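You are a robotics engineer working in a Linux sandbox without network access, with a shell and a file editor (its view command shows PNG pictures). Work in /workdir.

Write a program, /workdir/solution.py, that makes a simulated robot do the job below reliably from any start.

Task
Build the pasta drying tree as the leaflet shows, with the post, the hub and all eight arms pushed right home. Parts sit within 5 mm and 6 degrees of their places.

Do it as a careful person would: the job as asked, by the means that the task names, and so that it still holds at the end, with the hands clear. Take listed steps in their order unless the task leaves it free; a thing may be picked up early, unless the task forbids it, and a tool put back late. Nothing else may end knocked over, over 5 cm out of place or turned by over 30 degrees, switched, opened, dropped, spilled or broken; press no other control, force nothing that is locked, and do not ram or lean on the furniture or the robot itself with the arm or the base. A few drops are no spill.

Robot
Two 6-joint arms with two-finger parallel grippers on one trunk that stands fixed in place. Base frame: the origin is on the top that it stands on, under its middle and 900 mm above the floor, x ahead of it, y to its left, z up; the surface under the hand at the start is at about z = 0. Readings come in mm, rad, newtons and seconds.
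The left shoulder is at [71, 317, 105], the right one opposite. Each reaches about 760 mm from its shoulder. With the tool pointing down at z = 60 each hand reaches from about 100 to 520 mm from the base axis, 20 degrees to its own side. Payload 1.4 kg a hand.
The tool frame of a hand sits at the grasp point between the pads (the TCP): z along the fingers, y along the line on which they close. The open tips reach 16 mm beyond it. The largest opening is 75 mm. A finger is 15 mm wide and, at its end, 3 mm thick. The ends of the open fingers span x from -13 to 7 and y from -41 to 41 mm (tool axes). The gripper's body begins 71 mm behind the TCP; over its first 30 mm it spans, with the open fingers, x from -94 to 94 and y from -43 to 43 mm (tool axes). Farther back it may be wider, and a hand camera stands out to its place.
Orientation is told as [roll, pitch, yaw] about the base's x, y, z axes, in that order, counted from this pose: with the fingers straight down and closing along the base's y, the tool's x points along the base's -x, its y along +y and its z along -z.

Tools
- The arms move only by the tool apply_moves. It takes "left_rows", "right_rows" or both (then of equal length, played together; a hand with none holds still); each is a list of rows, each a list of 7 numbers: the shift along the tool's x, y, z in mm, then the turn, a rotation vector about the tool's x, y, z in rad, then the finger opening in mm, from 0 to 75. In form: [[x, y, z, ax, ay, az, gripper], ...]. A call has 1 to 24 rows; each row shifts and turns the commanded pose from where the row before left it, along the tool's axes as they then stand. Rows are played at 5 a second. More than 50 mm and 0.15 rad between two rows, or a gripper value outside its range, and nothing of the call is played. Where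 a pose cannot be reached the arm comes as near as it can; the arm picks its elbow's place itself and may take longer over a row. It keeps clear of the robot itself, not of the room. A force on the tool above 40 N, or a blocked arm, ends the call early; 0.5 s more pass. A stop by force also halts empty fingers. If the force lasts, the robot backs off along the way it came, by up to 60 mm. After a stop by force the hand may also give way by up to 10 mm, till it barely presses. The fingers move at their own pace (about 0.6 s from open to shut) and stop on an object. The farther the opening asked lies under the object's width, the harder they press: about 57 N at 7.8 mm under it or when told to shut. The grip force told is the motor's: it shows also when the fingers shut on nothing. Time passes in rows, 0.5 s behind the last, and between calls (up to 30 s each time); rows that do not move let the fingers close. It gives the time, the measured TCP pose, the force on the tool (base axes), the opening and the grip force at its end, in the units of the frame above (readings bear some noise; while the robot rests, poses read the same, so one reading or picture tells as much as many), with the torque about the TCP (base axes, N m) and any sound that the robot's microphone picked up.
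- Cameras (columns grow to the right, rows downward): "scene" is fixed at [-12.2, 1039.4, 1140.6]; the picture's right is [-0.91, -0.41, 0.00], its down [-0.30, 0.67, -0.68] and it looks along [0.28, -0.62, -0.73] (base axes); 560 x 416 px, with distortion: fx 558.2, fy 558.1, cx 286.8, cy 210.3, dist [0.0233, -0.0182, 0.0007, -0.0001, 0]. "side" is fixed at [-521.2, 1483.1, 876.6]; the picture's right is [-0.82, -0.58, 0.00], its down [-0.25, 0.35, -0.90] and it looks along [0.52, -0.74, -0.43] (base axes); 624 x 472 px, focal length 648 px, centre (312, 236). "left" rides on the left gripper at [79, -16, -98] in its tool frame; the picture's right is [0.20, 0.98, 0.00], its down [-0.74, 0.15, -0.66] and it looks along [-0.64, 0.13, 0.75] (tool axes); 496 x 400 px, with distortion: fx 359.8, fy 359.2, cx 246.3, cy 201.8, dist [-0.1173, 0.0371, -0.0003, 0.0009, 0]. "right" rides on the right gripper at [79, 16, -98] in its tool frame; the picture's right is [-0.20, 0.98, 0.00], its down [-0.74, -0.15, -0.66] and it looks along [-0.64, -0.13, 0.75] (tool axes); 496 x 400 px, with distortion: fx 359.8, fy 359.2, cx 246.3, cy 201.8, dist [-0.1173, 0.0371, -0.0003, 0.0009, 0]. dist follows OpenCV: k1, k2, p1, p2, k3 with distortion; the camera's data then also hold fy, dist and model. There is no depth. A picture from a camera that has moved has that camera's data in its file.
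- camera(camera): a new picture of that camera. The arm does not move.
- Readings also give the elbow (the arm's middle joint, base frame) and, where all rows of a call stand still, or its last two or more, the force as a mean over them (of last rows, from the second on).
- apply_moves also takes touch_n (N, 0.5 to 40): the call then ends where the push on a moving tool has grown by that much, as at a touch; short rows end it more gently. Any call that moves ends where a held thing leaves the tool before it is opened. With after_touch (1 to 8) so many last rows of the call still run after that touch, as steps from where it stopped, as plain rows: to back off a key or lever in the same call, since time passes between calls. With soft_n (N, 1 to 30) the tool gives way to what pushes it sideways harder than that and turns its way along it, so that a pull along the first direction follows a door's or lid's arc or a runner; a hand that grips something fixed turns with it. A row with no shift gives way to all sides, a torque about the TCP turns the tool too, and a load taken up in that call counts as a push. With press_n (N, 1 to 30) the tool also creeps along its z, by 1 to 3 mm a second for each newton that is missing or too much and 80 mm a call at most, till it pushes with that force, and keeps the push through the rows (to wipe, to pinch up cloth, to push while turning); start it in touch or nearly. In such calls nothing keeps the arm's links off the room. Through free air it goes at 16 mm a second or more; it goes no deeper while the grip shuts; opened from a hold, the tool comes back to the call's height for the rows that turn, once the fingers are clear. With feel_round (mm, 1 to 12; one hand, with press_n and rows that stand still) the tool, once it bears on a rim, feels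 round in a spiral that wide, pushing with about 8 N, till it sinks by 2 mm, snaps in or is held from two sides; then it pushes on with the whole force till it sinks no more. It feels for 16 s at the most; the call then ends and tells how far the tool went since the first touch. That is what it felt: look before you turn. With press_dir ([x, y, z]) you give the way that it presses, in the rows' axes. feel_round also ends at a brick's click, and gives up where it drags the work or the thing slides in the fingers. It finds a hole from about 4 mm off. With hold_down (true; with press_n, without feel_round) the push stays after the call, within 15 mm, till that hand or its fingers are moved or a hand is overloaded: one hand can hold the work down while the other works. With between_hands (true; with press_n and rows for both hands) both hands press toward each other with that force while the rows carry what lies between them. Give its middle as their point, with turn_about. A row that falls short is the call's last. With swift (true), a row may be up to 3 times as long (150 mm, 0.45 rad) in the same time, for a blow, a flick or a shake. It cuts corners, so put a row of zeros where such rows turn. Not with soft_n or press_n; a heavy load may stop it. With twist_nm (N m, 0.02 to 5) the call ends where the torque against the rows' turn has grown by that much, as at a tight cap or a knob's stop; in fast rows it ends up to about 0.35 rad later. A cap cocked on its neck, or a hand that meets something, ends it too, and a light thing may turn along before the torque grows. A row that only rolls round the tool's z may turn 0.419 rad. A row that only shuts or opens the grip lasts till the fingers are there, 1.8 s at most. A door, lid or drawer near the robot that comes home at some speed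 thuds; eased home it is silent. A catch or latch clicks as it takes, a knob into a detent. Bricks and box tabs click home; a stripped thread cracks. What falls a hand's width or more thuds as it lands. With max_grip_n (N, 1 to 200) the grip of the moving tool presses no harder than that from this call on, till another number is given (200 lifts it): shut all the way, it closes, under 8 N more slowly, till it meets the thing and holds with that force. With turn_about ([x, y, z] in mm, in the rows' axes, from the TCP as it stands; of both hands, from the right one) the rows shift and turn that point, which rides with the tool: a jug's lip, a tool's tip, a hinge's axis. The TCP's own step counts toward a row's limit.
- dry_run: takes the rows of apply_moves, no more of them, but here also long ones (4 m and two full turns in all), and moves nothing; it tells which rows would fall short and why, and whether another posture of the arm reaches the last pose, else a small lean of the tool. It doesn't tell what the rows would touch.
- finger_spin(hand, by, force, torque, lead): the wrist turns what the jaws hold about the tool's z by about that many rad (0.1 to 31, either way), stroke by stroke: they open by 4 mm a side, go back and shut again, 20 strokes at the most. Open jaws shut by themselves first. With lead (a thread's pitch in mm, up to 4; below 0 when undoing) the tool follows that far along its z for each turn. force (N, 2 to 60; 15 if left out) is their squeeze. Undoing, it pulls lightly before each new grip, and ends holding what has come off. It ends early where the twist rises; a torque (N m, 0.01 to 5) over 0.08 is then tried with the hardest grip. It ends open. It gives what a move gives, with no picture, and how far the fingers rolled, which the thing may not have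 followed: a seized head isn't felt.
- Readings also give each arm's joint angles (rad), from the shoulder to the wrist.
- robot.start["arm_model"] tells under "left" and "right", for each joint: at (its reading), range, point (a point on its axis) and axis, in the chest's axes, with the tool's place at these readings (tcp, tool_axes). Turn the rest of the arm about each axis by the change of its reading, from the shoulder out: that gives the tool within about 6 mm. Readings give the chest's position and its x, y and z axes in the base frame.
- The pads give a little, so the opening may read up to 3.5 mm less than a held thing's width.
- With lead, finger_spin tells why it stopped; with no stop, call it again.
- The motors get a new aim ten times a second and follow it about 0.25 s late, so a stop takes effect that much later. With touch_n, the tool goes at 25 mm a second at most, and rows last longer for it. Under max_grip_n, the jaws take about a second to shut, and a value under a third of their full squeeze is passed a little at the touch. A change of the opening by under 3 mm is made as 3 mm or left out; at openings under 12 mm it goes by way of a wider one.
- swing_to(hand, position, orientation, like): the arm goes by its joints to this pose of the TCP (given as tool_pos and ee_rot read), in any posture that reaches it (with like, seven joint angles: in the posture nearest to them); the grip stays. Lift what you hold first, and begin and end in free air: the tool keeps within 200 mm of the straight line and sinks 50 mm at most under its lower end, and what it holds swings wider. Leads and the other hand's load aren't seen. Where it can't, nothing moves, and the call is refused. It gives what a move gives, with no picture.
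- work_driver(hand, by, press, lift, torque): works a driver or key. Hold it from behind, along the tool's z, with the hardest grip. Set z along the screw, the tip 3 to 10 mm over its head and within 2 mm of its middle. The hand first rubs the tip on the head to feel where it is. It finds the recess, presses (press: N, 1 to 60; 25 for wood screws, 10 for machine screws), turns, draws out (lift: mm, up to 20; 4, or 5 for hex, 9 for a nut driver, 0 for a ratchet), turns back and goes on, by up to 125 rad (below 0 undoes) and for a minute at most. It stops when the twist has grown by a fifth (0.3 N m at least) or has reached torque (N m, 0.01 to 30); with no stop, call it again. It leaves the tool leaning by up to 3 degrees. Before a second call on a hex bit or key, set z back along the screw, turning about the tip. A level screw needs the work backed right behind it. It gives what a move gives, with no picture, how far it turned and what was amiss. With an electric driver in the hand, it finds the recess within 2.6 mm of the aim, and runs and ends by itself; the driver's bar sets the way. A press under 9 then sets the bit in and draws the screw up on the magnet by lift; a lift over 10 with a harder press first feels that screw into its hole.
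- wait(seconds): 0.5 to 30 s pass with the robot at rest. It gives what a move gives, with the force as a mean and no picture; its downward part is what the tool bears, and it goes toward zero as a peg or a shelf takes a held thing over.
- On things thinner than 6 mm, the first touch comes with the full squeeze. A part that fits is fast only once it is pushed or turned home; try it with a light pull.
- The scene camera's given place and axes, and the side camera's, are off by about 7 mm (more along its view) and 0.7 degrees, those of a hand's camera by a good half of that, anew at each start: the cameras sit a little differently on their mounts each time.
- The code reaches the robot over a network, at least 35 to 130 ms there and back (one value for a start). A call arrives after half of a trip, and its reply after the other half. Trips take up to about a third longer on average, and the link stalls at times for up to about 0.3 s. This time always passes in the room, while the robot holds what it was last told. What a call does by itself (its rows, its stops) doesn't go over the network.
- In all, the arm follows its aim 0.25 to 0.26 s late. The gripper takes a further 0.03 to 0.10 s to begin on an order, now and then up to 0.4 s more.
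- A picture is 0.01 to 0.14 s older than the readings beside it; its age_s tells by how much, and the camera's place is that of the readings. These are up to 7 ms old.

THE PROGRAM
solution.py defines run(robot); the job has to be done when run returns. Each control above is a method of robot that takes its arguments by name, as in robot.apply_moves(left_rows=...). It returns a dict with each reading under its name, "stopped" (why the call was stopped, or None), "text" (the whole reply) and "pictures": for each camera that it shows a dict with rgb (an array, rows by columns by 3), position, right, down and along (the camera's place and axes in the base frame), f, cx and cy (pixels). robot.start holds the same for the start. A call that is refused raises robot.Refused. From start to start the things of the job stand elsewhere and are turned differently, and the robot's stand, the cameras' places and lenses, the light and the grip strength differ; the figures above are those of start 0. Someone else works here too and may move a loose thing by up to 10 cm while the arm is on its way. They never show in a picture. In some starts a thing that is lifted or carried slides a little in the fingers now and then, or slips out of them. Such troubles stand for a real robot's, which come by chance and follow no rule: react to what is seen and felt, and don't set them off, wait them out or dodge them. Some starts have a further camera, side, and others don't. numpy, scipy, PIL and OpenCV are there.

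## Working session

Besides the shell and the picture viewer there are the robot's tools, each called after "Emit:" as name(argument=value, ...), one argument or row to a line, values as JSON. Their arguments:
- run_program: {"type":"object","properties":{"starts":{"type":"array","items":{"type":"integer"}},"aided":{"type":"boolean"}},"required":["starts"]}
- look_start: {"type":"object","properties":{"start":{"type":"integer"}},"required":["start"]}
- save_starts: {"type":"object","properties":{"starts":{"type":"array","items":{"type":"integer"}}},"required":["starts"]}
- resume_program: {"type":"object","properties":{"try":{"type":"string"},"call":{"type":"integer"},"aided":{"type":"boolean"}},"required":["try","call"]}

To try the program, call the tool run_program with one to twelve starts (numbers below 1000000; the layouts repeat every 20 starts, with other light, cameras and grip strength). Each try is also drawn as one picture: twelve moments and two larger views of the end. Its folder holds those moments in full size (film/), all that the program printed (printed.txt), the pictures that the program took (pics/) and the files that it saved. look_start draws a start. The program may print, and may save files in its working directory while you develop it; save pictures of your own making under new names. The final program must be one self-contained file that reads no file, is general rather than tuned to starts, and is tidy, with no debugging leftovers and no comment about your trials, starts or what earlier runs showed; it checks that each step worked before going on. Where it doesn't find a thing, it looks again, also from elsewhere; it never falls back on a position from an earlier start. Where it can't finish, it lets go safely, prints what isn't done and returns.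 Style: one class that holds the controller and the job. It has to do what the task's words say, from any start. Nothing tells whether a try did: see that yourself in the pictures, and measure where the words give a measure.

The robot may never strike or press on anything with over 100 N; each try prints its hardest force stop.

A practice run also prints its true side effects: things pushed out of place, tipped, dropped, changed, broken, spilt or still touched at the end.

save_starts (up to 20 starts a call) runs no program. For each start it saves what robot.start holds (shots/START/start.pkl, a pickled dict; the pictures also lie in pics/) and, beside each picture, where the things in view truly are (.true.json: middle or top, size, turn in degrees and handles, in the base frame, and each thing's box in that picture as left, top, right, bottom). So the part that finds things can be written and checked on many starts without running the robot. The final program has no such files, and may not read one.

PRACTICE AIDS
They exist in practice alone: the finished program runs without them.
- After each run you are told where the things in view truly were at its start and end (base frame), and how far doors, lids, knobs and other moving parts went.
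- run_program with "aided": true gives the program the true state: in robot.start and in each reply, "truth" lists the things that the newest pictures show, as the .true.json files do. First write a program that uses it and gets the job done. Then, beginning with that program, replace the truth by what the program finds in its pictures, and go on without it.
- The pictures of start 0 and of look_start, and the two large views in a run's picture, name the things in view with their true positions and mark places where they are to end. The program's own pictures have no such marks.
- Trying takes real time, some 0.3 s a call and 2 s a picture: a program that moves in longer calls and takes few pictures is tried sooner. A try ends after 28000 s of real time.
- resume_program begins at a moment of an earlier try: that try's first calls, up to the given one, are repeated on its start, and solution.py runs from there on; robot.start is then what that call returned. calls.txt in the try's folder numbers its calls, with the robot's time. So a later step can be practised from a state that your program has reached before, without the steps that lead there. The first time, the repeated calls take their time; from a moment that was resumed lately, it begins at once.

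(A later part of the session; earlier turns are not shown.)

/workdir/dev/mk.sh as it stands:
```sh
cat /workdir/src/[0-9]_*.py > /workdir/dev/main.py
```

Emit:
run_program(
  starts=[100,101,102,103,62,104,122,106],
  aided=true,
)

```text
start 100: the program ran to its end; ended at 1270 s after 767 calls; force stops 0; side effects: none; picture: runs/040_start100/film.png
truly, at the start (base frame, mm): drying tree post middle [360.0, 70.0, 20.0], turned -90.0 degrees; drying tree hub middle [440.0, 365.0, 38.0], turned -90.0 degrees; drying arm middle [420.0, 444.0, 24.0], turned -90.0 degrees; drying arm middle [420.0, 488.0, 24.0], turned -90.0 degrees; drying arm middle [420.0, 532.0, 24.0], turned -90.0 degrees; drying arm middle [420.0, 576.0, 24.0], turned -90.0 degrees; drying arm middle [420.0, -6.0, 24.0], turned -90.0 degrees; drying arm middle [420.0, -50.0, 24.0], turned -90.0 degrees; drying arm middle [420.0, -94.0, 24.0], turned -90.0 degrees; drying arm middle [420.0, -138.0, 24.0], turned -90.0 degrees; pasta dough piece middle [320.0, -360.0, 8.0], turned 100.0 degrees; salad spinner lid middle [658.0, -220.0, 143.0], turned to -0.0 degrees (shut 0.0, open 100.0); spinner basket middle [660.0, -220.0, 57.0], turned to 0.0 degrees (shut 0.0, open 360.0); salad spinner middle [669.0, -220.0, 70.0], turned -90.0 degrees; bean cup middle [289.0, 799.0, 35.0], turned 120.0 degrees; salad spinner crank middle [707.0, -220.0, 184.0], turned to 0.0 degrees (shut 0.0, open 360.0)
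truly, at the end (base frame, mm): drying tree post middle [373.0, 189.0, 144.0], turned 171.0 degrees; drying tree hub middle [372.0, 188.0, 284.0], turned -98.0 degrees; drying arm middle [454.0, 252.0, 277.0], turned -55.0 degrees; drying arm middle [391.0, 290.0, 277.0], turned 13.0 degrees; drying arm middle [310.0, 271.0, 278.0], turned -150.0 degrees; drying arm middle [270.0, 207.0, 277.0], turned -98.0 degrees; drying arm middle [361.0, 86.0, 277.0], turned -3.0 degrees; drying arm middle [475.0, 174.0, 277.0], turned 106.0 degrees; drying arm middle [435.0, 106.0, 277.0], turned 41.0 degrees; drying arm middle [292.0, 124.0, 278.0], turned -58.0 degrees; pasta dough piece middle [320.0, -360.0, 8.0], turned 100.0 degrees; bean cup middle [289.0, 799.0, 35.0], turned 120.0 degrees
truly, parts that move: salad spinner lid turns from 0 (shut) to 100 (open) degrees: -0 at the start, -0 to -0 on the way, -0 at the end; spinner basket turns from 0 (shut) to 360 (open) degrees: 0 at the start, 0 to 0 on the way, 0 at the end; salad spinner crank turns from 0 (shut) to 360 (open) degrees: 0 at the start, 0 to 0 on the way, 0 at the end; mill hopper turns from 0 (shut) to 90 (open) degrees: 0 at the start, 0 to 0 on the way, 0 at the end
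real 1490 s, cpu 280 s

start 101: the program ran to its end; ended at 1330 s after 783 calls; force stops 0; side effects: none; picture: runs/040_start101/film.png
truly, at the start (base frame, mm): drying tree post middle [360.0, 20.0, 20.0], turned -90.0 degrees; drying tree hub middle [485.0, 276.0, 38.0], turned 10.0 degrees; drying arm middle [420.0, 394.0, 24.0], turned -90.0 degrees; drying arm middle [420.0, 438.0, 24.0], turned -90.0 degrees; drying arm middle [420.0, 482.0, 24.0], turned -90.0 degrees; drying arm middle [420.0, 526.0, 24.0], turned -90.0 degrees; drying arm middle [420.0, -56.0, 24.0], turned -90.0 degrees; drying arm middle [420.0, -100.0, 24.0], turned -90.0 degrees; drying arm middle [420.0, -144.0, 24.0], turned -90.0 degrees; drying arm middle [420.0, -188.0, 24.0], turned -90.0 degrees; green pastry board middle [365.0, 170.0, 12.0], turned -90.0 degrees; drying tree foot middle [325.0, 170.0, 21.0], turned -90.0 degrees; pasta dough piece middle [320.0, -410.0, 8.0], turned 100.0 degrees; drying tree leaflet middle [640.0, 250.0, 133.0], turned -90.0 degrees; salad spinner lid middle [658.0, -270.0, 143.0], turned to -0.0 degrees (shut 0.0, open 100.0); spinner basket middle [660.0, -270.0, 57.0], turned to 0.0 degrees (shut 0.0, open 360.0)
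truly, at the end (base frame, mm): drying tree post middle [348.0, 184.0, 144.0], turned 166.0 degrees; drying tree hub middle [348.0, 184.0, 284.0], turned -14.0 degrees; drying arm middle [248.0, 206.0, 277.0], turned -101.0 degrees; drying arm middle [435.0, 241.0, 277.0], turned -59.0 degrees; drying arm middle [292.0, 271.0, 277.0], turned -154.0 degrees; drying arm middle [374.0, 284.0, 277.0], turned 9.0 degrees; drying arm middle [326.0, 83.0, 277.0], turned -9.0 degrees; drying arm middle [449.0, 163.0, 277.0], turned 102.0 degrees; drying arm middle [405.0, 98.0, 277.0], turned 37.0 degrees; drying arm middle [261.0, 129.0, 278.0], turned -65.0 degrees; pasta dough piece middle [320.0, -410.0, 8.0], turned 100.0 degrees; bean cup middle [289.0, 749.0, 35.0], turned 120.0 degrees
truly, parts that move: salad spinner lid turns from 0 (shut) to 100 (open) degrees: -0 at the start, -0 to -0 on the way, -0 at the end; spinner basket turns from 0 (shut) to 360 (open) degrees: 0 at the start, 0 to 0 on the way, 0 at the end; salad spinner crank turns from 0 (shut) to 360 (open) degrees: 0 at the start, 0 to 0 on the way, 0 at the end; middle bench drawer slides from 0 (shut) to 330 (open) mm: 0 at the start, 0 to 0 on the way, 0 at the end
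real 1511 s, cpu 287 s

start 102: the program ran to its end; ended at 1452 s after 854 calls; force stops 0; side effects: none; picture: runs/040_start102/film.png
truly, at the start (base frame, mm): drying tree post middle [360.0, 70.0, 20.0], turned -90.0 degrees; drying tree hub middle [440.0, 365.0, 38.0], turned -90.0 degrees; drying arm middle [420.0, 444.0, 24.0], turned -90.0 degrees; drying arm middle [420.0, 488.0, 24.0], turned -90.0 degrees; drying arm middle [420.0, 532.0, 24.0], turned -90.0 degrees; drying arm middle [420.0, 576.0, 24.0], turned -90.0 degrees; drying arm middle [420.0, -6.0, 24.0], turned -90.0 degrees; drying arm middle [420.0, -50.0, 24.0], turned -90.0 degrees; drying arm middle [420.0, -94.0, 24.0], turned -90.0 degrees; drying arm middle [420.0, -138.0, 24.0], turned -90.0 degrees; pasta dough piece middle [320.0, -360.0, 8.0], turned 100.0 degrees; salad spinner lid middle [658.0, -220.0, 143.0], turned to -0.0 degrees (shut 0.0, open 100.0); spinner basket middle [660.0, -220.0, 57.0], turned to 0.0 degrees (shut 0.0, open 360.0); salad spinner middle [669.0, -220.0, 70.0], turned -90.0 degrees; bean cup middle [289.0, 799.0, 35.0], turned 120.0 degrees; salad spinner crank middle [707.0, -220.0, 184.0], turned to 0.0 degrees (shut 0.0, open 360.0)
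truly, at the end (base frame, mm): drying tree post middle [366.0, 178.0, 144.0], turned 171.0 degrees; drying tree hub middle [365.0, 179.0, 284.0], turned -99.0 degrees; drying arm middle [447.0, 241.0, 277.0], turned -55.0 degrees; drying arm middle [264.0, 198.0, 277.0], turned -94.0 degrees; drying arm middle [305.0, 262.0, 278.0], turned -150.0 degrees; drying arm middle [385.0, 280.0, 277.0], turned 13.0 degrees; drying arm middle [352.0, 76.0, 277.0], turned -3.0 degrees; drying arm middle [467.0, 164.0, 277.0], turned -122.0 degrees; drying arm middle [428.0, 97.0, 277.0], turned 42.0 degrees; drying arm middle [284.0, 115.0, 277.0], turned -59.0 degrees; pasta dough piece middle [320.0, -360.0, 8.0], turned 100.0 degrees; bean cup middle [289.0, 799.0, 35.0], turned 120.0 degrees
truly, parts that move: salad spinner lid turns from 0 (shut) to 100 (open) degrees: -0 at the start, -0 to -0 on the way, -0 at the end; spinner basket turns from 0 (shut) to 360 (open) degrees: 0 at the start, 0 to 0 on the way, 0 at the end; salad spinner crank turns from 0 (shut) to 360 (open) degrees: 0 at the start, 0 to 0 on the way, 0 at the end; mill hopper turns from 0 (shut) to 90 (open) degrees: 0 at the start, 0 to 0 on the way, 0 at the end; label word dial turns from 0 (shut) to 120 (open) degrees: 0 at the start, 0 to 0 on the way, 0 at the end
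real 1669 s, cpu 318 s

start 103: the program ran to its end; ended at 1378 s after 825 calls; force stops 0; side effects: none; picture: runs/040_start103/film.png
truly, at the start (base frame, mm): drying tree post middle [360.0, 120.0, 20.0], turned -90.0 degrees; drying tree hub middle [387.0, 424.0, 38.0], turned -157.0 degrees; drying arm middle [420.0, 494.0, 24.0], turned -90.0 degrees; drying arm middle [420.0, 538.0, 24.0], turned -90.0 degrees; drying arm middle [420.0, 582.0, 24.0], turned -90.0 degrees; drying arm middle [420.0, 626.0, 24.0], turned -90.0 degrees; drying arm middle [420.0, 44.0, 24.0], turned -90.0 degrees; drying arm middle [420.0, 0.0, 24.0], turned -90.0 degrees; drying arm middle [420.0, -44.0, 24.0], turned -90.0 degrees; drying arm middle [420.0, -88.0, 24.0], turned -90.0 degrees; pasta dough piece middle [320.0, -310.0, 8.0], turned 100.0 degrees; salad spinner lid middle [658.0, -170.0, 143.0], turned to -0.0 degrees (shut 0.0, open 100.0); spinner basket middle [660.0, -170.0, 57.0], turned to 0.0 degrees (shut 0.0, open 360.0); salad spinner middle [669.0, -170.0, 70.0], turned -90.0 degrees; salad spinner crank middle [707.0, -170.0, 184.0], turned to 0.0 degrees (shut 0.0, open 360.0); bean cup middle [289.0, 849.0, 35.0], turned 120.0 degrees
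truly, at the end (base frame, mm): drying tree post middle [377.0, 206.0, 144.0], turned 173.0 degrees; drying tree hub middle [377.0, 206.0, 284.0], turned 172.0 degrees; drying arm middle [457.0, 271.0, 277.0], turned -54.0 degrees; drying arm middle [313.0, 287.0, 277.0], turned -149.0 degrees; drying arm middle [294.0, 144.0, 278.0], turned -51.0 degrees; drying arm middle [393.0, 308.0, 277.0], turned 15.0 degrees; drying arm middle [275.0, 223.0, 277.0], turned -93.0 degrees; drying arm middle [361.0, 104.0, 277.0], turned -6.0 degrees; drying arm middle [479.0, 192.0, 277.0], turned -121.0 degrees; drying arm middle [438.0, 123.0, 277.0], turned 39.0 degrees; pasta dough piece middle [320.0, -310.0, 8.0], turned 100.0 degrees; green pastry board middle [365.0, 270.0, 12.0], turned -90.0 degrees
truly, parts that move: salad spinner lid turns from 0 (shut) to 100 (open) degrees: -0 at the start, -0 to -0 on the way, -0 at the end; spinner basket turns from 0 (shut) to 360 (open) degrees: 0 at the start, 0 to 0 on the way, 0 at the end; salad spinner crank turns from 0 (shut) to 360 (open) degrees: 0 at the start, 0 to 0 on the way, 0 at the end; west bench drawer slides from 0 (shut) to 330 (open) mm: 0 at the start, 0 to 0 on the way, 0 at the end; middle bench drawer slides from 0 (shut) to 330 (open) mm: 0 at the start, 0 to 0 on the way, 0 at the end
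Setback: the move was stopped: stopped in row 7 (left hand): the held thing left the tool; the commanded pose is now the measured one.
real 1571 s, cpu 310 s

start 62: the program ran to its end; ended at 1633 s after 936 calls; force stops 0; side effects: none; picture: runs/040_start62/film.png
truly, at the start (base frame, mm): drying tree post middle [360.0, 70.0, 20.0], turned -90.0 degrees; drying tree hub middle [440.0, 365.0, 38.0], turned -90.0 degrees; drying arm middle [420.0, 444.0, 24.0], turned -90.0 degrees; drying arm middle [420.0, 488.0, 24.0], turned -90.0 degrees; drying arm middle [420.0, 532.0, 24.0], turned -90.0 degrees; drying arm middle [420.0, 576.0, 24.0], turned -90.0 degrees; drying arm middle [420.0, -6.0, 24.0], turned -90.0 degrees; drying arm middle [420.0, -50.0, 24.0], turned -90.0 degrees; drying arm middle [420.0, -94.0, 24.0], turned -90.0 degrees; drying arm middle [420.0, -138.0, 24.0], turned -90.0 degrees; pasta dough piece middle [320.0, -360.0, 8.0], turned 100.0 degrees; salad spinner lid middle [658.0, -220.0, 143.0], turned to -0.0 degrees (shut 0.0, open 100.0); spinner basket middle [660.0, -220.0, 57.0], turned to 0.0 degrees (shut 0.0, open 360.0); salad spinner middle [669.0, -220.0, 70.0], turned -90.0 degrees; bean cup middle [289.0, 799.0, 35.0], turned 120.0 degrees; salad spinner crank middle [707.0, -220.0, 184.0], turned to 0.0 degrees (shut 0.0, open 360.0)
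truly, at the end (base frame, mm): drying tree post middle [367.0, 173.0, 144.0], turned 171.0 degrees; drying tree hub middle [367.0, 174.0, 284.0], turned -99.0 degrees; drying arm middle [449.0, 235.0, 277.0], turned -56.0 degrees; drying arm middle [266.0, 193.0, 277.0], turned -94.0 degrees; drying arm middle [387.0, 275.0, 277.0], turned 12.0 degrees; drying arm middle [307.0, 259.0, 278.0], turned -158.0 degrees; drying arm middle [353.0, 71.0, 277.0], turned -4.0 degrees; drying arm middle [469.0, 161.0, 277.0], turned 107.0 degrees; drying arm middle [285.0, 111.0, 277.0], turned -59.0 degrees; drying arm middle [430.0, 92.0, 277.0], turned 42.0 degrees; pasta dough piece middle [320.0, -360.0, 8.0], turned 100.0 degrees; bean cup middle [289.0, 799.0, 35.0], turned 120.0 degrees
truly, parts that move: salad spinner lid turns from 0 (shut) to 100 (open) degrees: -0 at the start, -0 to -0 on the way, -0 at the end; spinner basket turns from 0 (shut) to 360 (open) degrees: 0 at the start, 0 to 0 on the way, 0 at the end; salad spinner crank turns from 0 (shut) to 360 (open) degrees: 0 at the start, 0 to 0 on the way, 0 at the end; mill hopper turns from 0 (shut) to 90 (open) degrees: 0 at the start, 0 to 0 on the way, 0 at the end
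Setback: the rod and its place are not seen well enough.
Setback: the rod and its place are not seen well enough.
real 1907 s, cpu 371 s

start 104: the program ran to its end; ended at 1662 s after 984 calls; force stops 0; side effects: none; picture: runs/040_start104/film.png
truly, at the start (base frame, mm): drying tree post middle [360.0, 70.0, 20.0], turned -90.0 degrees; drying tree hub middle [468.0, 355.0, 38.0], turned 105.0 degrees; drying arm middle [420.0, 444.0, 24.0], turned -90.0 degrees; drying arm middle [420.0, 488.0, 24.0], turned -90.0 degrees; drying arm middle [420.0, 532.0, 24.0], turned -90.0 degrees; drying arm middle [420.0, 576.0, 24.0], turned -90.0 degrees; drying arm middle [420.0, -6.0, 24.0], turned -90.0 degrees; drying arm middle [420.0, -50.0, 24.0], turned -90.0 degrees; drying arm middle [420.0, -94.0, 24.0], turned -90.0 degrees; drying arm middle [420.0, -138.0, 24.0], turned -90.0 degrees; pasta dough piece middle [320.0, -360.0, 8.0], turned 100.0 degrees; bean cup middle [289.0, 799.0, 35.0], turned 120.0 degrees; salad spinner lid middle [658.0, -220.0, 143.0], turned to -0.0 degrees (shut 0.0, open 100.0); spinner basket middle [660.0, -220.0, 57.0], turned to 0.0 degrees (shut 0.0, open 360.0); salad spinner middle [669.0, -220.0, 70.0], turned -90.0 degrees; salad spinner crank middle [707.0, -220.0, 184.0], turned to 0.0 degrees (shut 0.0, open 360.0)
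truly, at the end (base frame, mm): drying tree post middle [383.0, 179.0, 144.0], turned 171.0 degrees; drying tree hub middle [383.0, 179.0, 284.0], turned 171.0 degrees; drying arm middle [466.0, 241.0, 277.0], turned -56.0 degrees; drying arm middle [323.0, 263.0, 277.0], turned -152.0 degrees; drying arm middle [282.0, 196.0, 277.0], turned -96.0 degrees; drying arm middle [403.0, 280.0, 277.0], turned 12.0 degrees; drying arm middle [368.0, 77.0, 277.0], turned -5.0 degrees; drying arm middle [486.0, 166.0, 277.0], turned -121.0 degrees; drying arm middle [301.0, 117.0, 277.0], turned -60.0 degrees; drying arm middle [443.0, 95.0, 277.0], turned 39.0 degrees; pasta dough piece middle [320.0, -360.0, 8.0], turned 100.0 degrees; bean cup middle [289.0, 799.0, 35.0], turned 120.0 degrees; green pastry board middle [365.0, 220.0, 12.0], turned -90.0 degrees
truly, parts that move: salad spinner lid turns from 0 (shut) to 100 (open) degrees: -0 at the start, -0 to -0 on the way, -0 at the end; spinner basket turns from 0 (shut) to 360 (open) degrees: 0 at the start, 0 to 0 on the way, 0 at the end; salad spinner crank turns from 0 (shut) to 360 (open) degrees: 0 at the start, 0 to 0 on the way, 0 at the end; middle bench drawer slides from 0 (shut) to 330 (open) mm: 0 at the start, 0 to 0 on the way, 0 at the end; east bench drawer slides from 0 (shut) to 330 (open) mm: 0 at the start, 0 to 0 on the way, 0 at the end
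Setback: the rod does not come into line.
Setback: the rod and its place are not seen well enough.
Setback: the rod and its place are not seen well enough.
Setback: the rod does not come into line.
real 2041 s, cpu 387 s

start 122: the program ran to its end; ended at 1422 s after 849 calls; force stops 0; side effects: none; picture: runs/040_start122/film.png
truly, at the start (base frame, mm): drying tree post middle [360.0, 70.0, 20.0], turned -90.0 degrees; drying tree hub middle [440.0, 365.0, 38.0], turned -90.0 degrees; drying arm middle [420.0, 444.0, 24.0], turned -90.0 degrees; drying arm middle [420.0, 488.0, 24.0], turned -90.0 degrees; drying arm middle [420.0, 532.0, 24.0], turned -90.0 degrees; drying arm middle [420.0, 576.0, 24.0], turned -90.0 degrees; drying arm middle [420.0, -6.0, 24.0], turned -90.0 degrees; drying arm middle [420.0, -50.0, 24.0], turned -90.0 degrees; drying arm middle [420.0, -94.0, 24.0], turned -90.0 degrees; drying arm middle [420.0, -138.0, 24.0], turned -90.0 degrees; pasta dough piece middle [320.0, -360.0, 8.0], turned 100.0 degrees; salad spinner lid middle [658.0, -220.0, 143.0], turned to -0.0 degrees (shut 0.0, open 100.0); spinner basket middle [660.0, -220.0, 57.0], turned to 0.0 degrees (shut 0.0, open 360.0); salad spinner middle [669.0, -220.0, 70.0], turned -90.0 degrees; bean cup middle [289.0, 799.0, 35.0], turned 120.0 degrees; salad spinner crank middle [707.0, -220.0, 184.0], turned to 0.0 degrees (shut 0.0, open 360.0)
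truly, at the end (base frame, mm): drying tree post middle [365.0, 190.0, 144.0], turned 80.0 degrees; drying tree hub middle [365.0, 190.0, 284.0], turned -100.0 degrees; drying arm middle [386.0, 291.0, 277.0], turned 11.0 degrees; drying arm middle [448.0, 252.0, 277.0], turned -56.0 degrees; drying arm middle [304.0, 274.0, 278.0], turned -150.0 degrees; drying arm middle [264.0, 212.0, 277.0], turned -102.0 degrees; drying arm middle [348.0, 89.0, 277.0], turned -6.0 degrees; drying arm middle [466.0, 174.0, 277.0], turned -123.0 degrees; drying arm middle [281.0, 130.0, 277.0], turned -61.0 degrees; drying arm middle [423.0, 105.0, 277.0], turned 37.0 degrees; pasta dough piece middle [320.0, -360.0, 8.0], turned 100.0 degrees; bean cup middle [289.0, 799.0, 35.0], turned 120.0 degrees
truly, parts that move: salad spinner lid turns from 0 (shut) to 100 (open) degrees: -0 at the start, -0 to -0 on the way, -0 at the end; spinner basket turns from 0 (shut) to 360 (open) degrees: 0 at the start, 0 to 0 on the way, 0 at the end; salad spinner crank turns from 0 (shut) to 360 (open) degrees: 0 at the start, 0 to 0 on the way, 0 at the end
real 1627 s, cpu 303 s

start 106: the program ran to its end; ended at 1201 s after 728 calls; force stops 0; side effects: none; picture: runs/040_start106/film.png
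truly, at the start (base frame, mm): drying tree post middle [360.0, 20.0, 20.0], turned -90.0 degrees; drying tree hub middle [440.0, 315.0, 38.0], turned -90.0 degrees; drying arm middle [420.0, 394.0, 24.0], turned -90.0 degrees; drying arm middle [420.0, 438.0, 24.0], turned -90.0 degrees; drying arm middle [420.0, 482.0, 24.0], turned -90.0 degrees; drying arm middle [420.0, 526.0, 24.0], turned -90.0 degrees; drying arm middle [420.0, -56.0, 24.0], turned -90.0 degrees; drying arm middle [420.0, -100.0, 24.0], turned -90.0 degrees; drying arm middle [420.0, -144.0, 24.0], turned -90.0 degrees; drying arm middle [420.0, -188.0, 24.0], turned -90.0 degrees; green pastry board middle [365.0, 170.0, 12.0], turned -90.0 degrees; drying tree foot middle [325.0, 170.0, 21.0], turned -90.0 degrees; pasta dough piece middle [320.0, -410.0, 8.0], turned 100.0 degrees; drying tree leaflet middle [640.0, 250.0, 133.0], turned -90.0 degrees; salad spinner lid middle [658.0, -270.0, 143.0], turned to -0.0 degrees (shut 0.0, open 100.0); spinner basket middle [660.0, -270.0, 57.0], turned to 0.0 degrees (shut 0.0, open 360.0)
truly, at the end (base frame, mm): drying tree post middle [351.0, 176.0, 144.0], turned 172.0 degrees; drying tree hub middle [351.0, 177.0, 284.0], turned -98.0 degrees; drying arm middle [249.0, 189.0, 277.0], turned -94.0 degrees; drying arm middle [287.0, 257.0, 277.0], turned -148.0 degrees; drying arm middle [366.0, 279.0, 277.0], turned 15.0 degrees; drying arm middle [433.0, 240.0, 278.0], turned -55.0 degrees; drying arm middle [454.0, 166.0, 277.0], turned 108.0 degrees; drying arm middle [416.0, 96.0, 277.0], turned 42.0 degrees; drying arm middle [271.0, 112.0, 277.0], turned -58.0 degrees; drying arm middle [335.0, 75.0, 277.0], turned -6.0 degrees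; pasta dough piece middle [320.0, -410.0, 8.0], turned 100.0 degrees
truly, parts that move: salad spinner lid turns from 0 (shut) to 100 (open) degrees: -0 at the start, -0 to -0 on the way, -0 at the end; spinner basket turns from 0 (shut) to 360 (open) degrees: 0 at the start, 0 to 0 on the way, 0 at the end; salad spinner crank turns from 0 (shut) to 360 (open) degrees: 0 at the start, 0 to 0 on the way, 0 at the end
real 1449 s, cpu 276 s
```

```bash
cd /workdir; ls; ls runs | tail -12; wc -l src/*.py; cat dev/fin.py; cat dev/lg.sh
```

```text
dev
pics
runs
shots
solution.py
src
src_old1
src_old2
src_old3
src_old4
src_old5
start0
tmp
036_start68
036_start72
037_start62
037_start68
040_start100
040_start101
040_start102
040_start103
040_start104
040_start106
040_start122
040_start62
  209 src/0_head.py
  182 src/1_kin.py
  456 src/2_vis.py
  246 src/3_move.py
  624 src/4_job.py
 1717 total
import re,subprocess
subprocess.run(['sh','/workdir/dev/mk.sh'])
s=open('/workdir/dev/main.py').read()
s=s.replace("    def tell(self, *words):\n        pass\n\n","")
s=re.sub(r"(?m)^ *self\.tell\(.*\n","",s)
s=s.replace("        seen = self.fit(self.snap(self.other(job.arm)), tree + [job.part])[0]\n","        self.fit(self.snap(self.other(job.arm)), tree + [job.part])\n")
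assert 'tell(' not in s
compile(s,'solution.py','exec')
for k,l in enumerate(s.splitlines()):
    if len(l)>120: print('long',k+1,len(l),l.strip()[:80])
open('/workdir/solution.py','w').write(s); print(len(s.splitlines()),'lines')
grep -vE "^look .*\| [0-9]{1,2} [0-9.]+s$|sight|seat room|^         |== mark|lag|ready|None \{'stops so far" /workdir/runs/$1/out.txt | uniq | cut -c1-${2:-190}
```

```bash
cd /workdir; cat src/0_head.py src/1_kin.py
```

```text
"""Builds the pasta drying tree: post into foot, hub onto post, a cross of arms, then four more.

The robot's readings are some degrees off, so one Kalman filter holds the errors of both robot
arms and the poses of all parts, and fits the parts' outlines to every hand-camera picture. One
hand puts a part in while the other hand's camera watches it. The tree's arms are called rods
here. Lengths are in mm, angles in rad.
"""
import re
from types import SimpleNamespace

import cv2
import numpy as np
from numpy import pi, radians
from numpy.linalg import inv, norm
from scipy.optimize import linear_sum_assignment
from scipy.spatial.transform import Rotation

X, Y, Z = np.eye(3)
Rec = type('Rec', (SimpleNamespace,), {'__eq__': object.__eq__})  # a record, equal to itself alone


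def pose(R=np.eye(3), p=(0, 0, 0)):
    """4 x 4 transform; like the helpers below it also takes stacks."""
    R, p = np.asarray(R, float), np.asarray(p, float)
    T = np.zeros(np.broadcast_shapes(R.shape[:-2], p.shape[:-1]) + (4, 4))
    T[..., :3, :3], T[..., :3, 3], T[..., 3, 3] = R, p, 1
    return T


def shift(p):
    return pose(p=p)


def spin(axis, angle):
    """Turn about X, Y or Z."""
    k = int(np.argmax(axis))
    i, j = (k + 1) % 3, (k + 2) % 3
    T = np.zeros(np.shape(angle) + (4, 4))
    T[..., k, k] = T[..., 3, 3] = 1
    T[..., i, i] = T[..., j, j] = np.cos(angle)
    T[..., j, i], T[..., i, j] = np.sin(angle), -np.sin(angle)
    return T


def twist(v):
    """Transform from a shift and a rotation vector."""
    v = np.array(v, float)
    return pose(Rotation.from_rotvec(v[..., 3:]).as_matrix(), v[..., :3])


def untwist(T):
    return np.concatenate([T[..., :3, 3], Rotation.from_matrix(T[..., :3, :3]).as_rotvec()], -1)


def screw(T):
    """Maps a small twist in frame T to the same motion in the base frame."""
    R = T[:3, :3]
    return np.block([[R, np.cross(np.eye(3), T[:3, 3]) @ R], [np.zeros((3, 3)), R]])


def carry(T, points):
    return np.asarray(points, float) @ T[..., :3, :3].swapaxes(-1, -2) + T[..., None, :3, 3]


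def unit(v):
    return v / (norm(v, axis=-1, keepdims=True) + 1e-12)


def wrap(angle, period=2 * pi):
    return (angle + period / 2) % period - period / 2


def upward(T):
    """The turn about its z that brings a frame's x up."""
    return np.arctan2(T[2, 1], T[2, 0])


def gather(records, *keys):
    return [np.concatenate([getattr(record, key) for record in records]) for key in keys]


def beads(a, b, radius):
    """Spheres (x, y, z, radius) strung from a to b."""
    n = int(np.ceil(norm(np.subtract(b, a)) / max(1.1 * radius, 10))) + 1
    return np.c_[np.linspace(a, b, n), np.full(n, radius)]


def carry_balls(T, balls):
    radii = np.broadcast_to(balls[:, 3:], T.shape[:-2] + (len(balls), 1))
    return np.concatenate([carry(T, balls[:, :3]), radii], -1)


def ring(radius, z, n):
    a = np.arange(n) * 2 * pi / n
    return np.c_[radius * np.cos(a), radius * np.sin(a), np.full(n, z)]


def square(half, z):
    return np.array([[half, half, z], [-half, half, z], [-half, -half, z], [half, -half, z]])


def disc(radius, z0, z1, bevel, n=48):
    """Corners of a cylinder with rounded rims."""
    steps = [(bevel, 0), (0.3 * bevel, 0.3 * bevel), (0, bevel)]
    return np.vstack([ring(radius - a, z, n) for a, b in steps for z in (z0 + b, z1 - b)])


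def bar(half, z0, z1, bevel):
    """Corners of a square bar with bevelled edges."""
    low = half - bevel
    return np.vstack([square(1, z + s * dz) * [a, b, 1] for z, s in ((z0, 1), (z1, -1))
                      for a, b, dz in ((low, low, 0), (half, low, bevel), (low, half, bevel))])


def bar_grips(depth, alongs):
    """Tool poses on a bar that lies with its x up."""
    along, pitch, flip = np.reshape(np.meshgrid(alongs, np.arange(-52.5, 53, 7.5), (0, pi)), (3, -1))
    return shift(depth * X + np.outer(along, Z)) @ spin(Y, -pi / 2 - radians(pitch)) @ spin(Z, flip)


def knob_grips():
    heading, pitch = radians(np.reshape(np.meshgrid(np.arange(0, 45, 7.5), (45, 50, 55, 60)), (2, -1)))
    return shift(53 * Z) @ spin(Z, heading) @ spin(Y, pi - pitch)


DOWN = spin(Y, pi)

# The kit. Each part goes into its seat along its own -z, by its depth, with the point lead ahead.
# It is sighted hover out of its seat, and under its push the hand and the tree yield by give.
BOARD = 8.0
FOOT_HEIGHT = 26.0
SHOULDER, TENON = 110.0, 20.0
HUB_RADIUS, HUB_HEIGHT, HOLE_LEVEL, HOLE_DEPTH = 40.0, 34.0, 18.4, 22.0
KNOB_LEVEL = 51.0
ROD_HALF = 85.0
DROOP = radians(2.8)  # of a rod that rests in its hole
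HOLE_FRAMES = (spin(Z, np.arange(8) * pi / 4) @ shift([HUB_RADIUS, 0, HOLE_LEVEL])
               @ spin(Y, radians(82)))
RACK_RAILS = np.vstack([beads([-6, -30, z], [-6, 30, z], 9.5) for z in (-55, 55)])  # about a rod
KIT = {
    'foot': Rec(solids=[('wood', disc(80, 0, FOOT_HEIGHT, 2, 96))],
                holes=[(shift(FOOT_HEIGHT * Z), square(8.3, -0.6))],
                hull=[(80, 0, FOOT_HEIGHT)], balls=np.c_[ring(66, 13, 24), np.full(24, 14)], lead=0),
    'post': Rec(solids=[('wood', bar(12, -SHOULDER, SHOULDER, 1.1)),
                        ('wood', bar(8.2, SHOULDER, SHOULDER + TENON, 0.8)),
                        ('wood', bar(8.2, -SHOULDER - TENON, -SHOULDER, 0.8))],
                holes=[], hull=[(15, -130, 130)], balls=beads(-117 * Z, 117 * Z, 15),
                grips=bar_grips(6.5, (-30, -15, 0, 15, 30, 50, 70, 85, 100)), width=24, opening=55,
                lead=-SHOULDER - TENON, depth=TENON, hover=95, give=4),
    'hub': Rec(solids=[('wood', disc(HUB_RADIUS, 0, HUB_HEIGHT, 2.2)),
                       ('red', np.vstack([ring(11, 42, 32), disc(15, 44, 60, 2.8, 32)])),
                       ('mask', disc(11, HUB_HEIGHT, 43, 0, 12))],
               holes=[(T, ring(6.25, -1.8, 16)) for T in HOLE_FRAMES] + [(DOWN, square(8.3, -0.6))],
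               hull=[(HUB_RADIUS, 0, HUB_HEIGHT), (15, HUB_HEIGHT, 60)],
               balls=np.c_[ring(24, 17, 8), np.full(8, 19)],
               grips=knob_grips(), width=30, opening=55, lead=0, depth=TENON, hover=42, give=4),
    'rod': Rec(solids=[('wood', disc(6, -ROD_HALF, ROD_HALF, 1.5, 24))],
               holes=[], hull=[(6, -ROD_HALF, ROD_HALF)], balls=beads(-80 * Z, 80 * Z, 7),
               grips=bar_grips(5, (-24, -12, 0, 12, 24, 36)), width=12, opening=42,
               lead=-ROD_HALF, depth=HOLE_DEPTH, hover=44, give=7),
}

# The robot.
WORKPLACE = shift([380, 190, BOARD]) @ spin(Z, radians(-10))  # where the hands get at all eight holes
USUAL_TINT = np.array([1.09, 1, 0.89])  # of the fingers, in warm kitchen light
JOINTS = [0, 1, 3, 4, 5, 6]
AXES = [Z, Y, Y, Y, Z, X]
LEVERS = np.array([400, 450, 350, 240, 170, 110.0])  # mm of hand travel per rad
MASSES = [(1, 1.24, [132, 0, 0]), (2, 0.85, [126, 0, 0]), (3, 0.46, [52, 0, 30]),
          (4, 0.35, [25, 0, 0]), (6, 0.65, [-38, 0, -85])]  # frame, kg, centre
# Sections of a finger: x from, x to, inner and outer face (from the opening), z.
FINGER = [(-5.6, 6.5, 0.2, 3.0, 16), (-28.8, 6.8, 0.8, 7.6, -11.2), (-62, 7, 3.3, 23.5, -50),
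          (-80, 8, 3.3, 26, -71)]
# Spread of an arm's errors. Per joint: offset, give per N m, play under gravity, play by the
# way it last moved, and a rest that changes with posture. Then base, camera mount, edge bias.
ARM_ERRORS = np.r_[radians([1.2, 1.2, 1.2, 2.2, 2.2, 2.2]),
                   radians([0.05, 0.08, 0.08, 0.2, 0.35, 0.6]), radians([0.15] * 6),
                   radians([0.05] * 6), radians([0.05, 0.05, 0.05, 0.12, 0.12, 0.12]),
                   [8] * 3, radians([0.6] * 3), 2.6, 2.6, 4.2, radians([0.25] * 3), 0.2]
USUAL_ERRORS = np.r_[np.zeros(6), radians([0, 0.04, 0.04, 0.45, 0.75, 0.3]),
                     radians([0, 0, 0, 0.1, 0.15, 0.05]), radians([-0.09, -0.04, 0, 0, 0, -0.02]),
                     np.zeros(19)]
DRIFT, BASE, MOUNT, BIAS = np.arange(24, 30), np.arange(30, 36), np.arange(36, 42), 42


class TreeBuilder:
    """The controller and the job."""

    def __init__(self, robot):
        self.robot = robot
        self.rng = np.random.default_rng(0)
        self.size = 0
        self.left, self.right = self.arms = [self.make_arm(name) for name in ('left', 'right')]
        kinds = ['foot', 'post', 'hub'] + ['rod'] * 8
        self.parts = [Rec(kind=kind, slots=self.reserve(6), T=None, parent=None, last=None, origin=None,
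                          absent=0) for kind in kinds]
        self.foot, self.post, self.hub, *self.rods = self.parts
        self.places, self.job, self.shunned = self.make_places(), None, []
        self.cov = np.zeros((self.size, self.size))
        for arm in self.arms:
            self.cov[arm.slots, arm.slots] = ARM_ERRORS ** 2
        self.bench = np.array([[0, -250], [450, 620.0]])  # corners of the area free of clutter
        self.note(robot.start)

    def reserve(self, n):
        """Indices of n new entries in the filter's state."""
        self.size += n
        return np.arange(self.size - n, self.size)

    # ---------------------------------------------------------------- kinematics

    def make_arm(self, name):
        """Link lengths, joint limits and collision spheres from the robot's own arm model."""
        start = self.robot.start
        model = {key: np.array(value) for key, value in start['arm_model'][name].items()}
        chest = pose(np.array(start['chest axes']).T, start['chest position'])
        point = carry(chest, model['point'][JOINTS])
        axis = unit(model['axis'][JOINTS] @ chest[:3, :3].T)
        tool = chest @ twist(untwist(pose(model['tool_axes'].T, model['tcp'])))
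        wrist = point[5] + axis[5] * ((point[4] - point[5]) @ axis[5])
        lengths = [norm((point[1] - point[0])[:2]), norm(point[2] - point[1]),
                   norm(point[3] - point[2]), norm(wrist - point[3]), 0]
        flange = spin(Y, pi / 2) @ shift((tool[:3, 3] - wrist) @ tool[:3, :3])
        links = [shift([*point[0][:2], point[1][2]])] + [shift(d * X) for d in lengths] + [flange]
        arm = Rec(name=name, kind='hand', links=links, slots=self.reserve(len(ARM_ERRORS)),
                  errors=USUAL_ERRORS.copy(), way=np.zeros(6), trim=np.zeros(6), grip=75.0, held=None,
                  barred=[], tints=[])
        q = self.solve(arm, tool)
        frames = self.chain(arm, q)
        sign = np.sign([frames[k][:3, :3] @ AXES[k] @ axis[k] for k in range(6)])
        arm.limits = np.sort(q + sign * (model['range'][JOINTS].T - model['at'][JOINTS]), 0)
        arm.limits[0, 2] = radians(8)  # the elbow stays bent one way
        arm.limits[:, 4] = radians([-78, 78])  # near the wrist's singular pose the readings go astray
        upper, fore, hand = lengths[1:4]
        knee = [14, 0, 58]
        arm.balls = [beads([0, 0, -85], [15, 0, 0], 45), beads(40 * X, upper * X, 38),
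                     np.vstack([beads(0 * X, knee, 42), beads(knee, fore * X, 34)]),
                     np.vstack([beads(-12 * Y, 12 * Y, 36), beads(35 * X, hand * X, 36),
                                beads([hand, 0, 45], [hand, 0, 62], 37)])]
        reading = self.reading(start, name)
        arm.lens = inv(reading) @ self.camera_pose(start['pictures'][name])
        arm.q = arm.goal = arm.sent = self.solve(arm, reading)
        return arm

    @staticmethod
    def reading(reply, name):
        turn = Rotation.from_euler('xyz', reply[name + '_ee_rot']).as_matrix()
        return pose(turn, reply[name + '_tool_pos']) @ DOWN

    @staticmethod
    def camera_pose(picture):
        axes = np.array([picture['right'], picture['down'], picture['along']]).T
        return twist(untwist(pose(axes, picture['position'])))

    @staticmethod
    def chain(arm, q, T=np.eye(4)):
        """Frames of the six links and the tool of a flawless arm."""
        frames = []
        for k in range(6):
            T = T @ arm.links[k] @ spin(AXES[k], q[..., k])
            frames.append(T)
        return frames + [T @ arm.links[6]]

    @staticmethod
    def solve(arm, T):
        """Joint angles of a flawless arm; out of reach, the elbow comes out straight."""
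        wrist = T @ inv(arm.links[6])
        x, y, z = np.moveaxis(wrist[..., :3, 3] - arm.links[0][:3, 3], -1, 0)
        azimuth = np.arctan2(y, x)
        R = spin(Z, -azimuth) @ wrist
        yaw, pitch = np.arcsin(R[..., 1, 0].clip(-1, 1)), np.arctan2(-R[..., 2, 0], R[..., 0, 0])
        offset, upper, fore, hand = (link[0, 3] for link in arm.links[1:5])
        r, z = np.hypot(x, y) - offset - hand * np.cos(pitch), z + hand * np.sin(pitch)
        bend = np.arccos(np.clip((r * r + z * z - upper ** 2 - fore ** 2) / (2 * upper * fore), -1, 1))
        lift = -np.arctan2(z, r) - np.arctan2(fore * np.sin(bend), upper + fore * np.cos(bend))
        R = spin(Z, -yaw) @ spin(Y, -pitch) @ R
        roll = np.arctan2(R[..., 2, 1], R[..., 1, 1])
        return np.stack([azimuth, lift, bend, pitch - lift - bend, yaw, roll], -1)

    @staticmethod
    def torques(frames, point, force):
        """Joint torques (N m) from a force at a point."""
        return np.stack([(np.cross(point - F[..., :3, 3], force) * (F[..., :3, :3] @ a)).sum(-1)
                         for F, a in zip(frames, AXES)], -1) / 1000

    def error_terms(self, arm, q):
        """What the five kinds of joint error are multiplied by."""
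        frames = self.chain(arm, q)
        torque = sum(
            self.torques(frames, carry(frames[k], [centre])[..., 0, :], -9.81 * mass * Z)
            * (np.arange(6) <= k) for k, mass, centre in MASSES)
        return np.stack(np.broadcast_arrays(1.0, torque, np.tanh(torque / 0.05), arm.way, 1.0), -2)

    def joint_errors(self, arm, q):
        return (self.error_terms(arm, q) * arm.errors[:30].reshape(5, 6)).sum(-2)

    @staticmethod
    def base(arm):
        return arm.links[0] @ twist(arm.errors[BASE]) @ inv(arm.links[0])

    def frames(self, arm, q):
        """Where the links and the tool truly are at the reading q."""
        return self.chain(arm, q + self.joint_errors(arm, q), self.base(arm))

    def aim(self, arm, T):
        """The reading at which the tool truly is at T."""
        q = self.solve(arm, inv(self.base(arm)) @ T)
        return q - self.joint_errors(arm, q - self.joint_errors(arm, q))

    @staticmethod
    def slack(arm, q):
        """Room left: in half degrees to the nearest joint limit, and in mm to full stretch.
        The wrist also keeps ahead of the base's axis."""
        lengths = [link[0, 3] for link in arm.links[1:5]]
        ahead = lengths[0] + np.cos(np.cumsum(q[..., 1:4], -1)) @ lengths[1:]
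        stretch = (lengths[1] + lengths[2]) * (1 - np.cos(q[..., 2] / 2)) - 1.3
        angle = np.minimum(q - arm.limits[0], arm.limits[1] - q).min(-1)
        return np.minimum.reduce([2 * np.degrees(angle), stretch, 0.4 * (ahead - 30)])

    # ---------------------------------------------------------------- the filter

    def where(self, thing):
        """Pose of a hand or a part. A part's T is relative to the hand or part that bears it."""
        if thing is None:
            return np.eye(4)
        if thing.kind == 'hand':
            return self.frames(thing, thing.q)[6]
        return self.where(thing.parent) @ thing.T

    def eye(self, arm):
        return self.where(arm) @ self.mount(arm)

    @staticmethod
    def mount(arm):
        return arm.lens @ twist(arm.errors[MOUNT])

    def motion(self, thing):
        """How a hand or part moves with each entry of the state (6 x size)."""
        if thing is not None and thing.kind != 'hand':
            G = self.motion(thing.parent)
            G[:, thing.slots] += screw(self.where(thing))
            return G
        G = np.zeros((6, self.size))
        if thing is not None:
            joints = np.array([screw(F)[:, 3:] @ a for F, a in zip(self.frames(thing, thing.q), AXES)])
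            G[:, thing.slots[:30]] = np.tile(joints.T, 5) * self.error_terms(thing, thing.q).ravel()
            G[:, thing.slots[BASE]] = screw(thing.links[0])
        return G

    def nudge(self, step):
        for arm in self.arms:
            arm.errors = arm.errors + step[arm.slots]
        for part in self.known():
            part.T = part.T @ twist(step[part.slots])

    def known(self):
        return [part for part in self.parts if part.T is not None]

    def put(self, part, parent, T, mm, degrees):
        """Starts a part afresh at T on its parent, with this spread along and about its axes."""
        part.parent, part.T = parent, T
        self.cov[part.slots] = self.cov[:, part.slots] = 0
        self.loosen(part, mm, degrees)

    def attach(self, part, parent, turn=np.eye(4)):
        """Lets another hand or part bear a part. A turn renames the axes of a symmetric part."""
        T = self.where(part) @ turn
        A = np.eye(self.size)
        A[part.slots] = inv(screw(T)) @ (self.motion(part) - self.motion(parent))
        self.cov = A @ self.cov @ A.T
        part.parent, part.T = parent, inv(self.where(parent)) @ T

    def loosen(self, part, mm, degrees, about=np.eye(4)):
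        """Allows for the part having moved, along and about the axes of a frame on it."""
        spread = screw(about) * np.r_[np.ones(3) * mm, np.ones(3) * radians(degrees)]
        self.cov[np.ix_(part.slots, part.slots)] += spread @ spread.T

    def note(self, reply):
        """Takes in new readings. An arm that has moved forgets its posture-bound error."""
        self.reply = reply
        for arm in self.arms:
            q = self.solve(arm, self.reading(reply, arm.name))
            keep = np.exp(-norm(q - arm.q) / 0.8)
            slots = arm.slots[DRIFT]
            self.cov[slots] *= keep
            self.cov[:, slots] *= keep
            self.cov[slots, slots] += (1 - keep ** 2) * ARM_ERRORS[DRIFT] ** 2
            arm.errors[DRIFT] *= keep
            arm.way = np.clip(arm.way + (q - arm.q) / radians(0.15), -1, 1)
            arm.q, arm.width = q, reply[arm.name + '_gripper_width']
```

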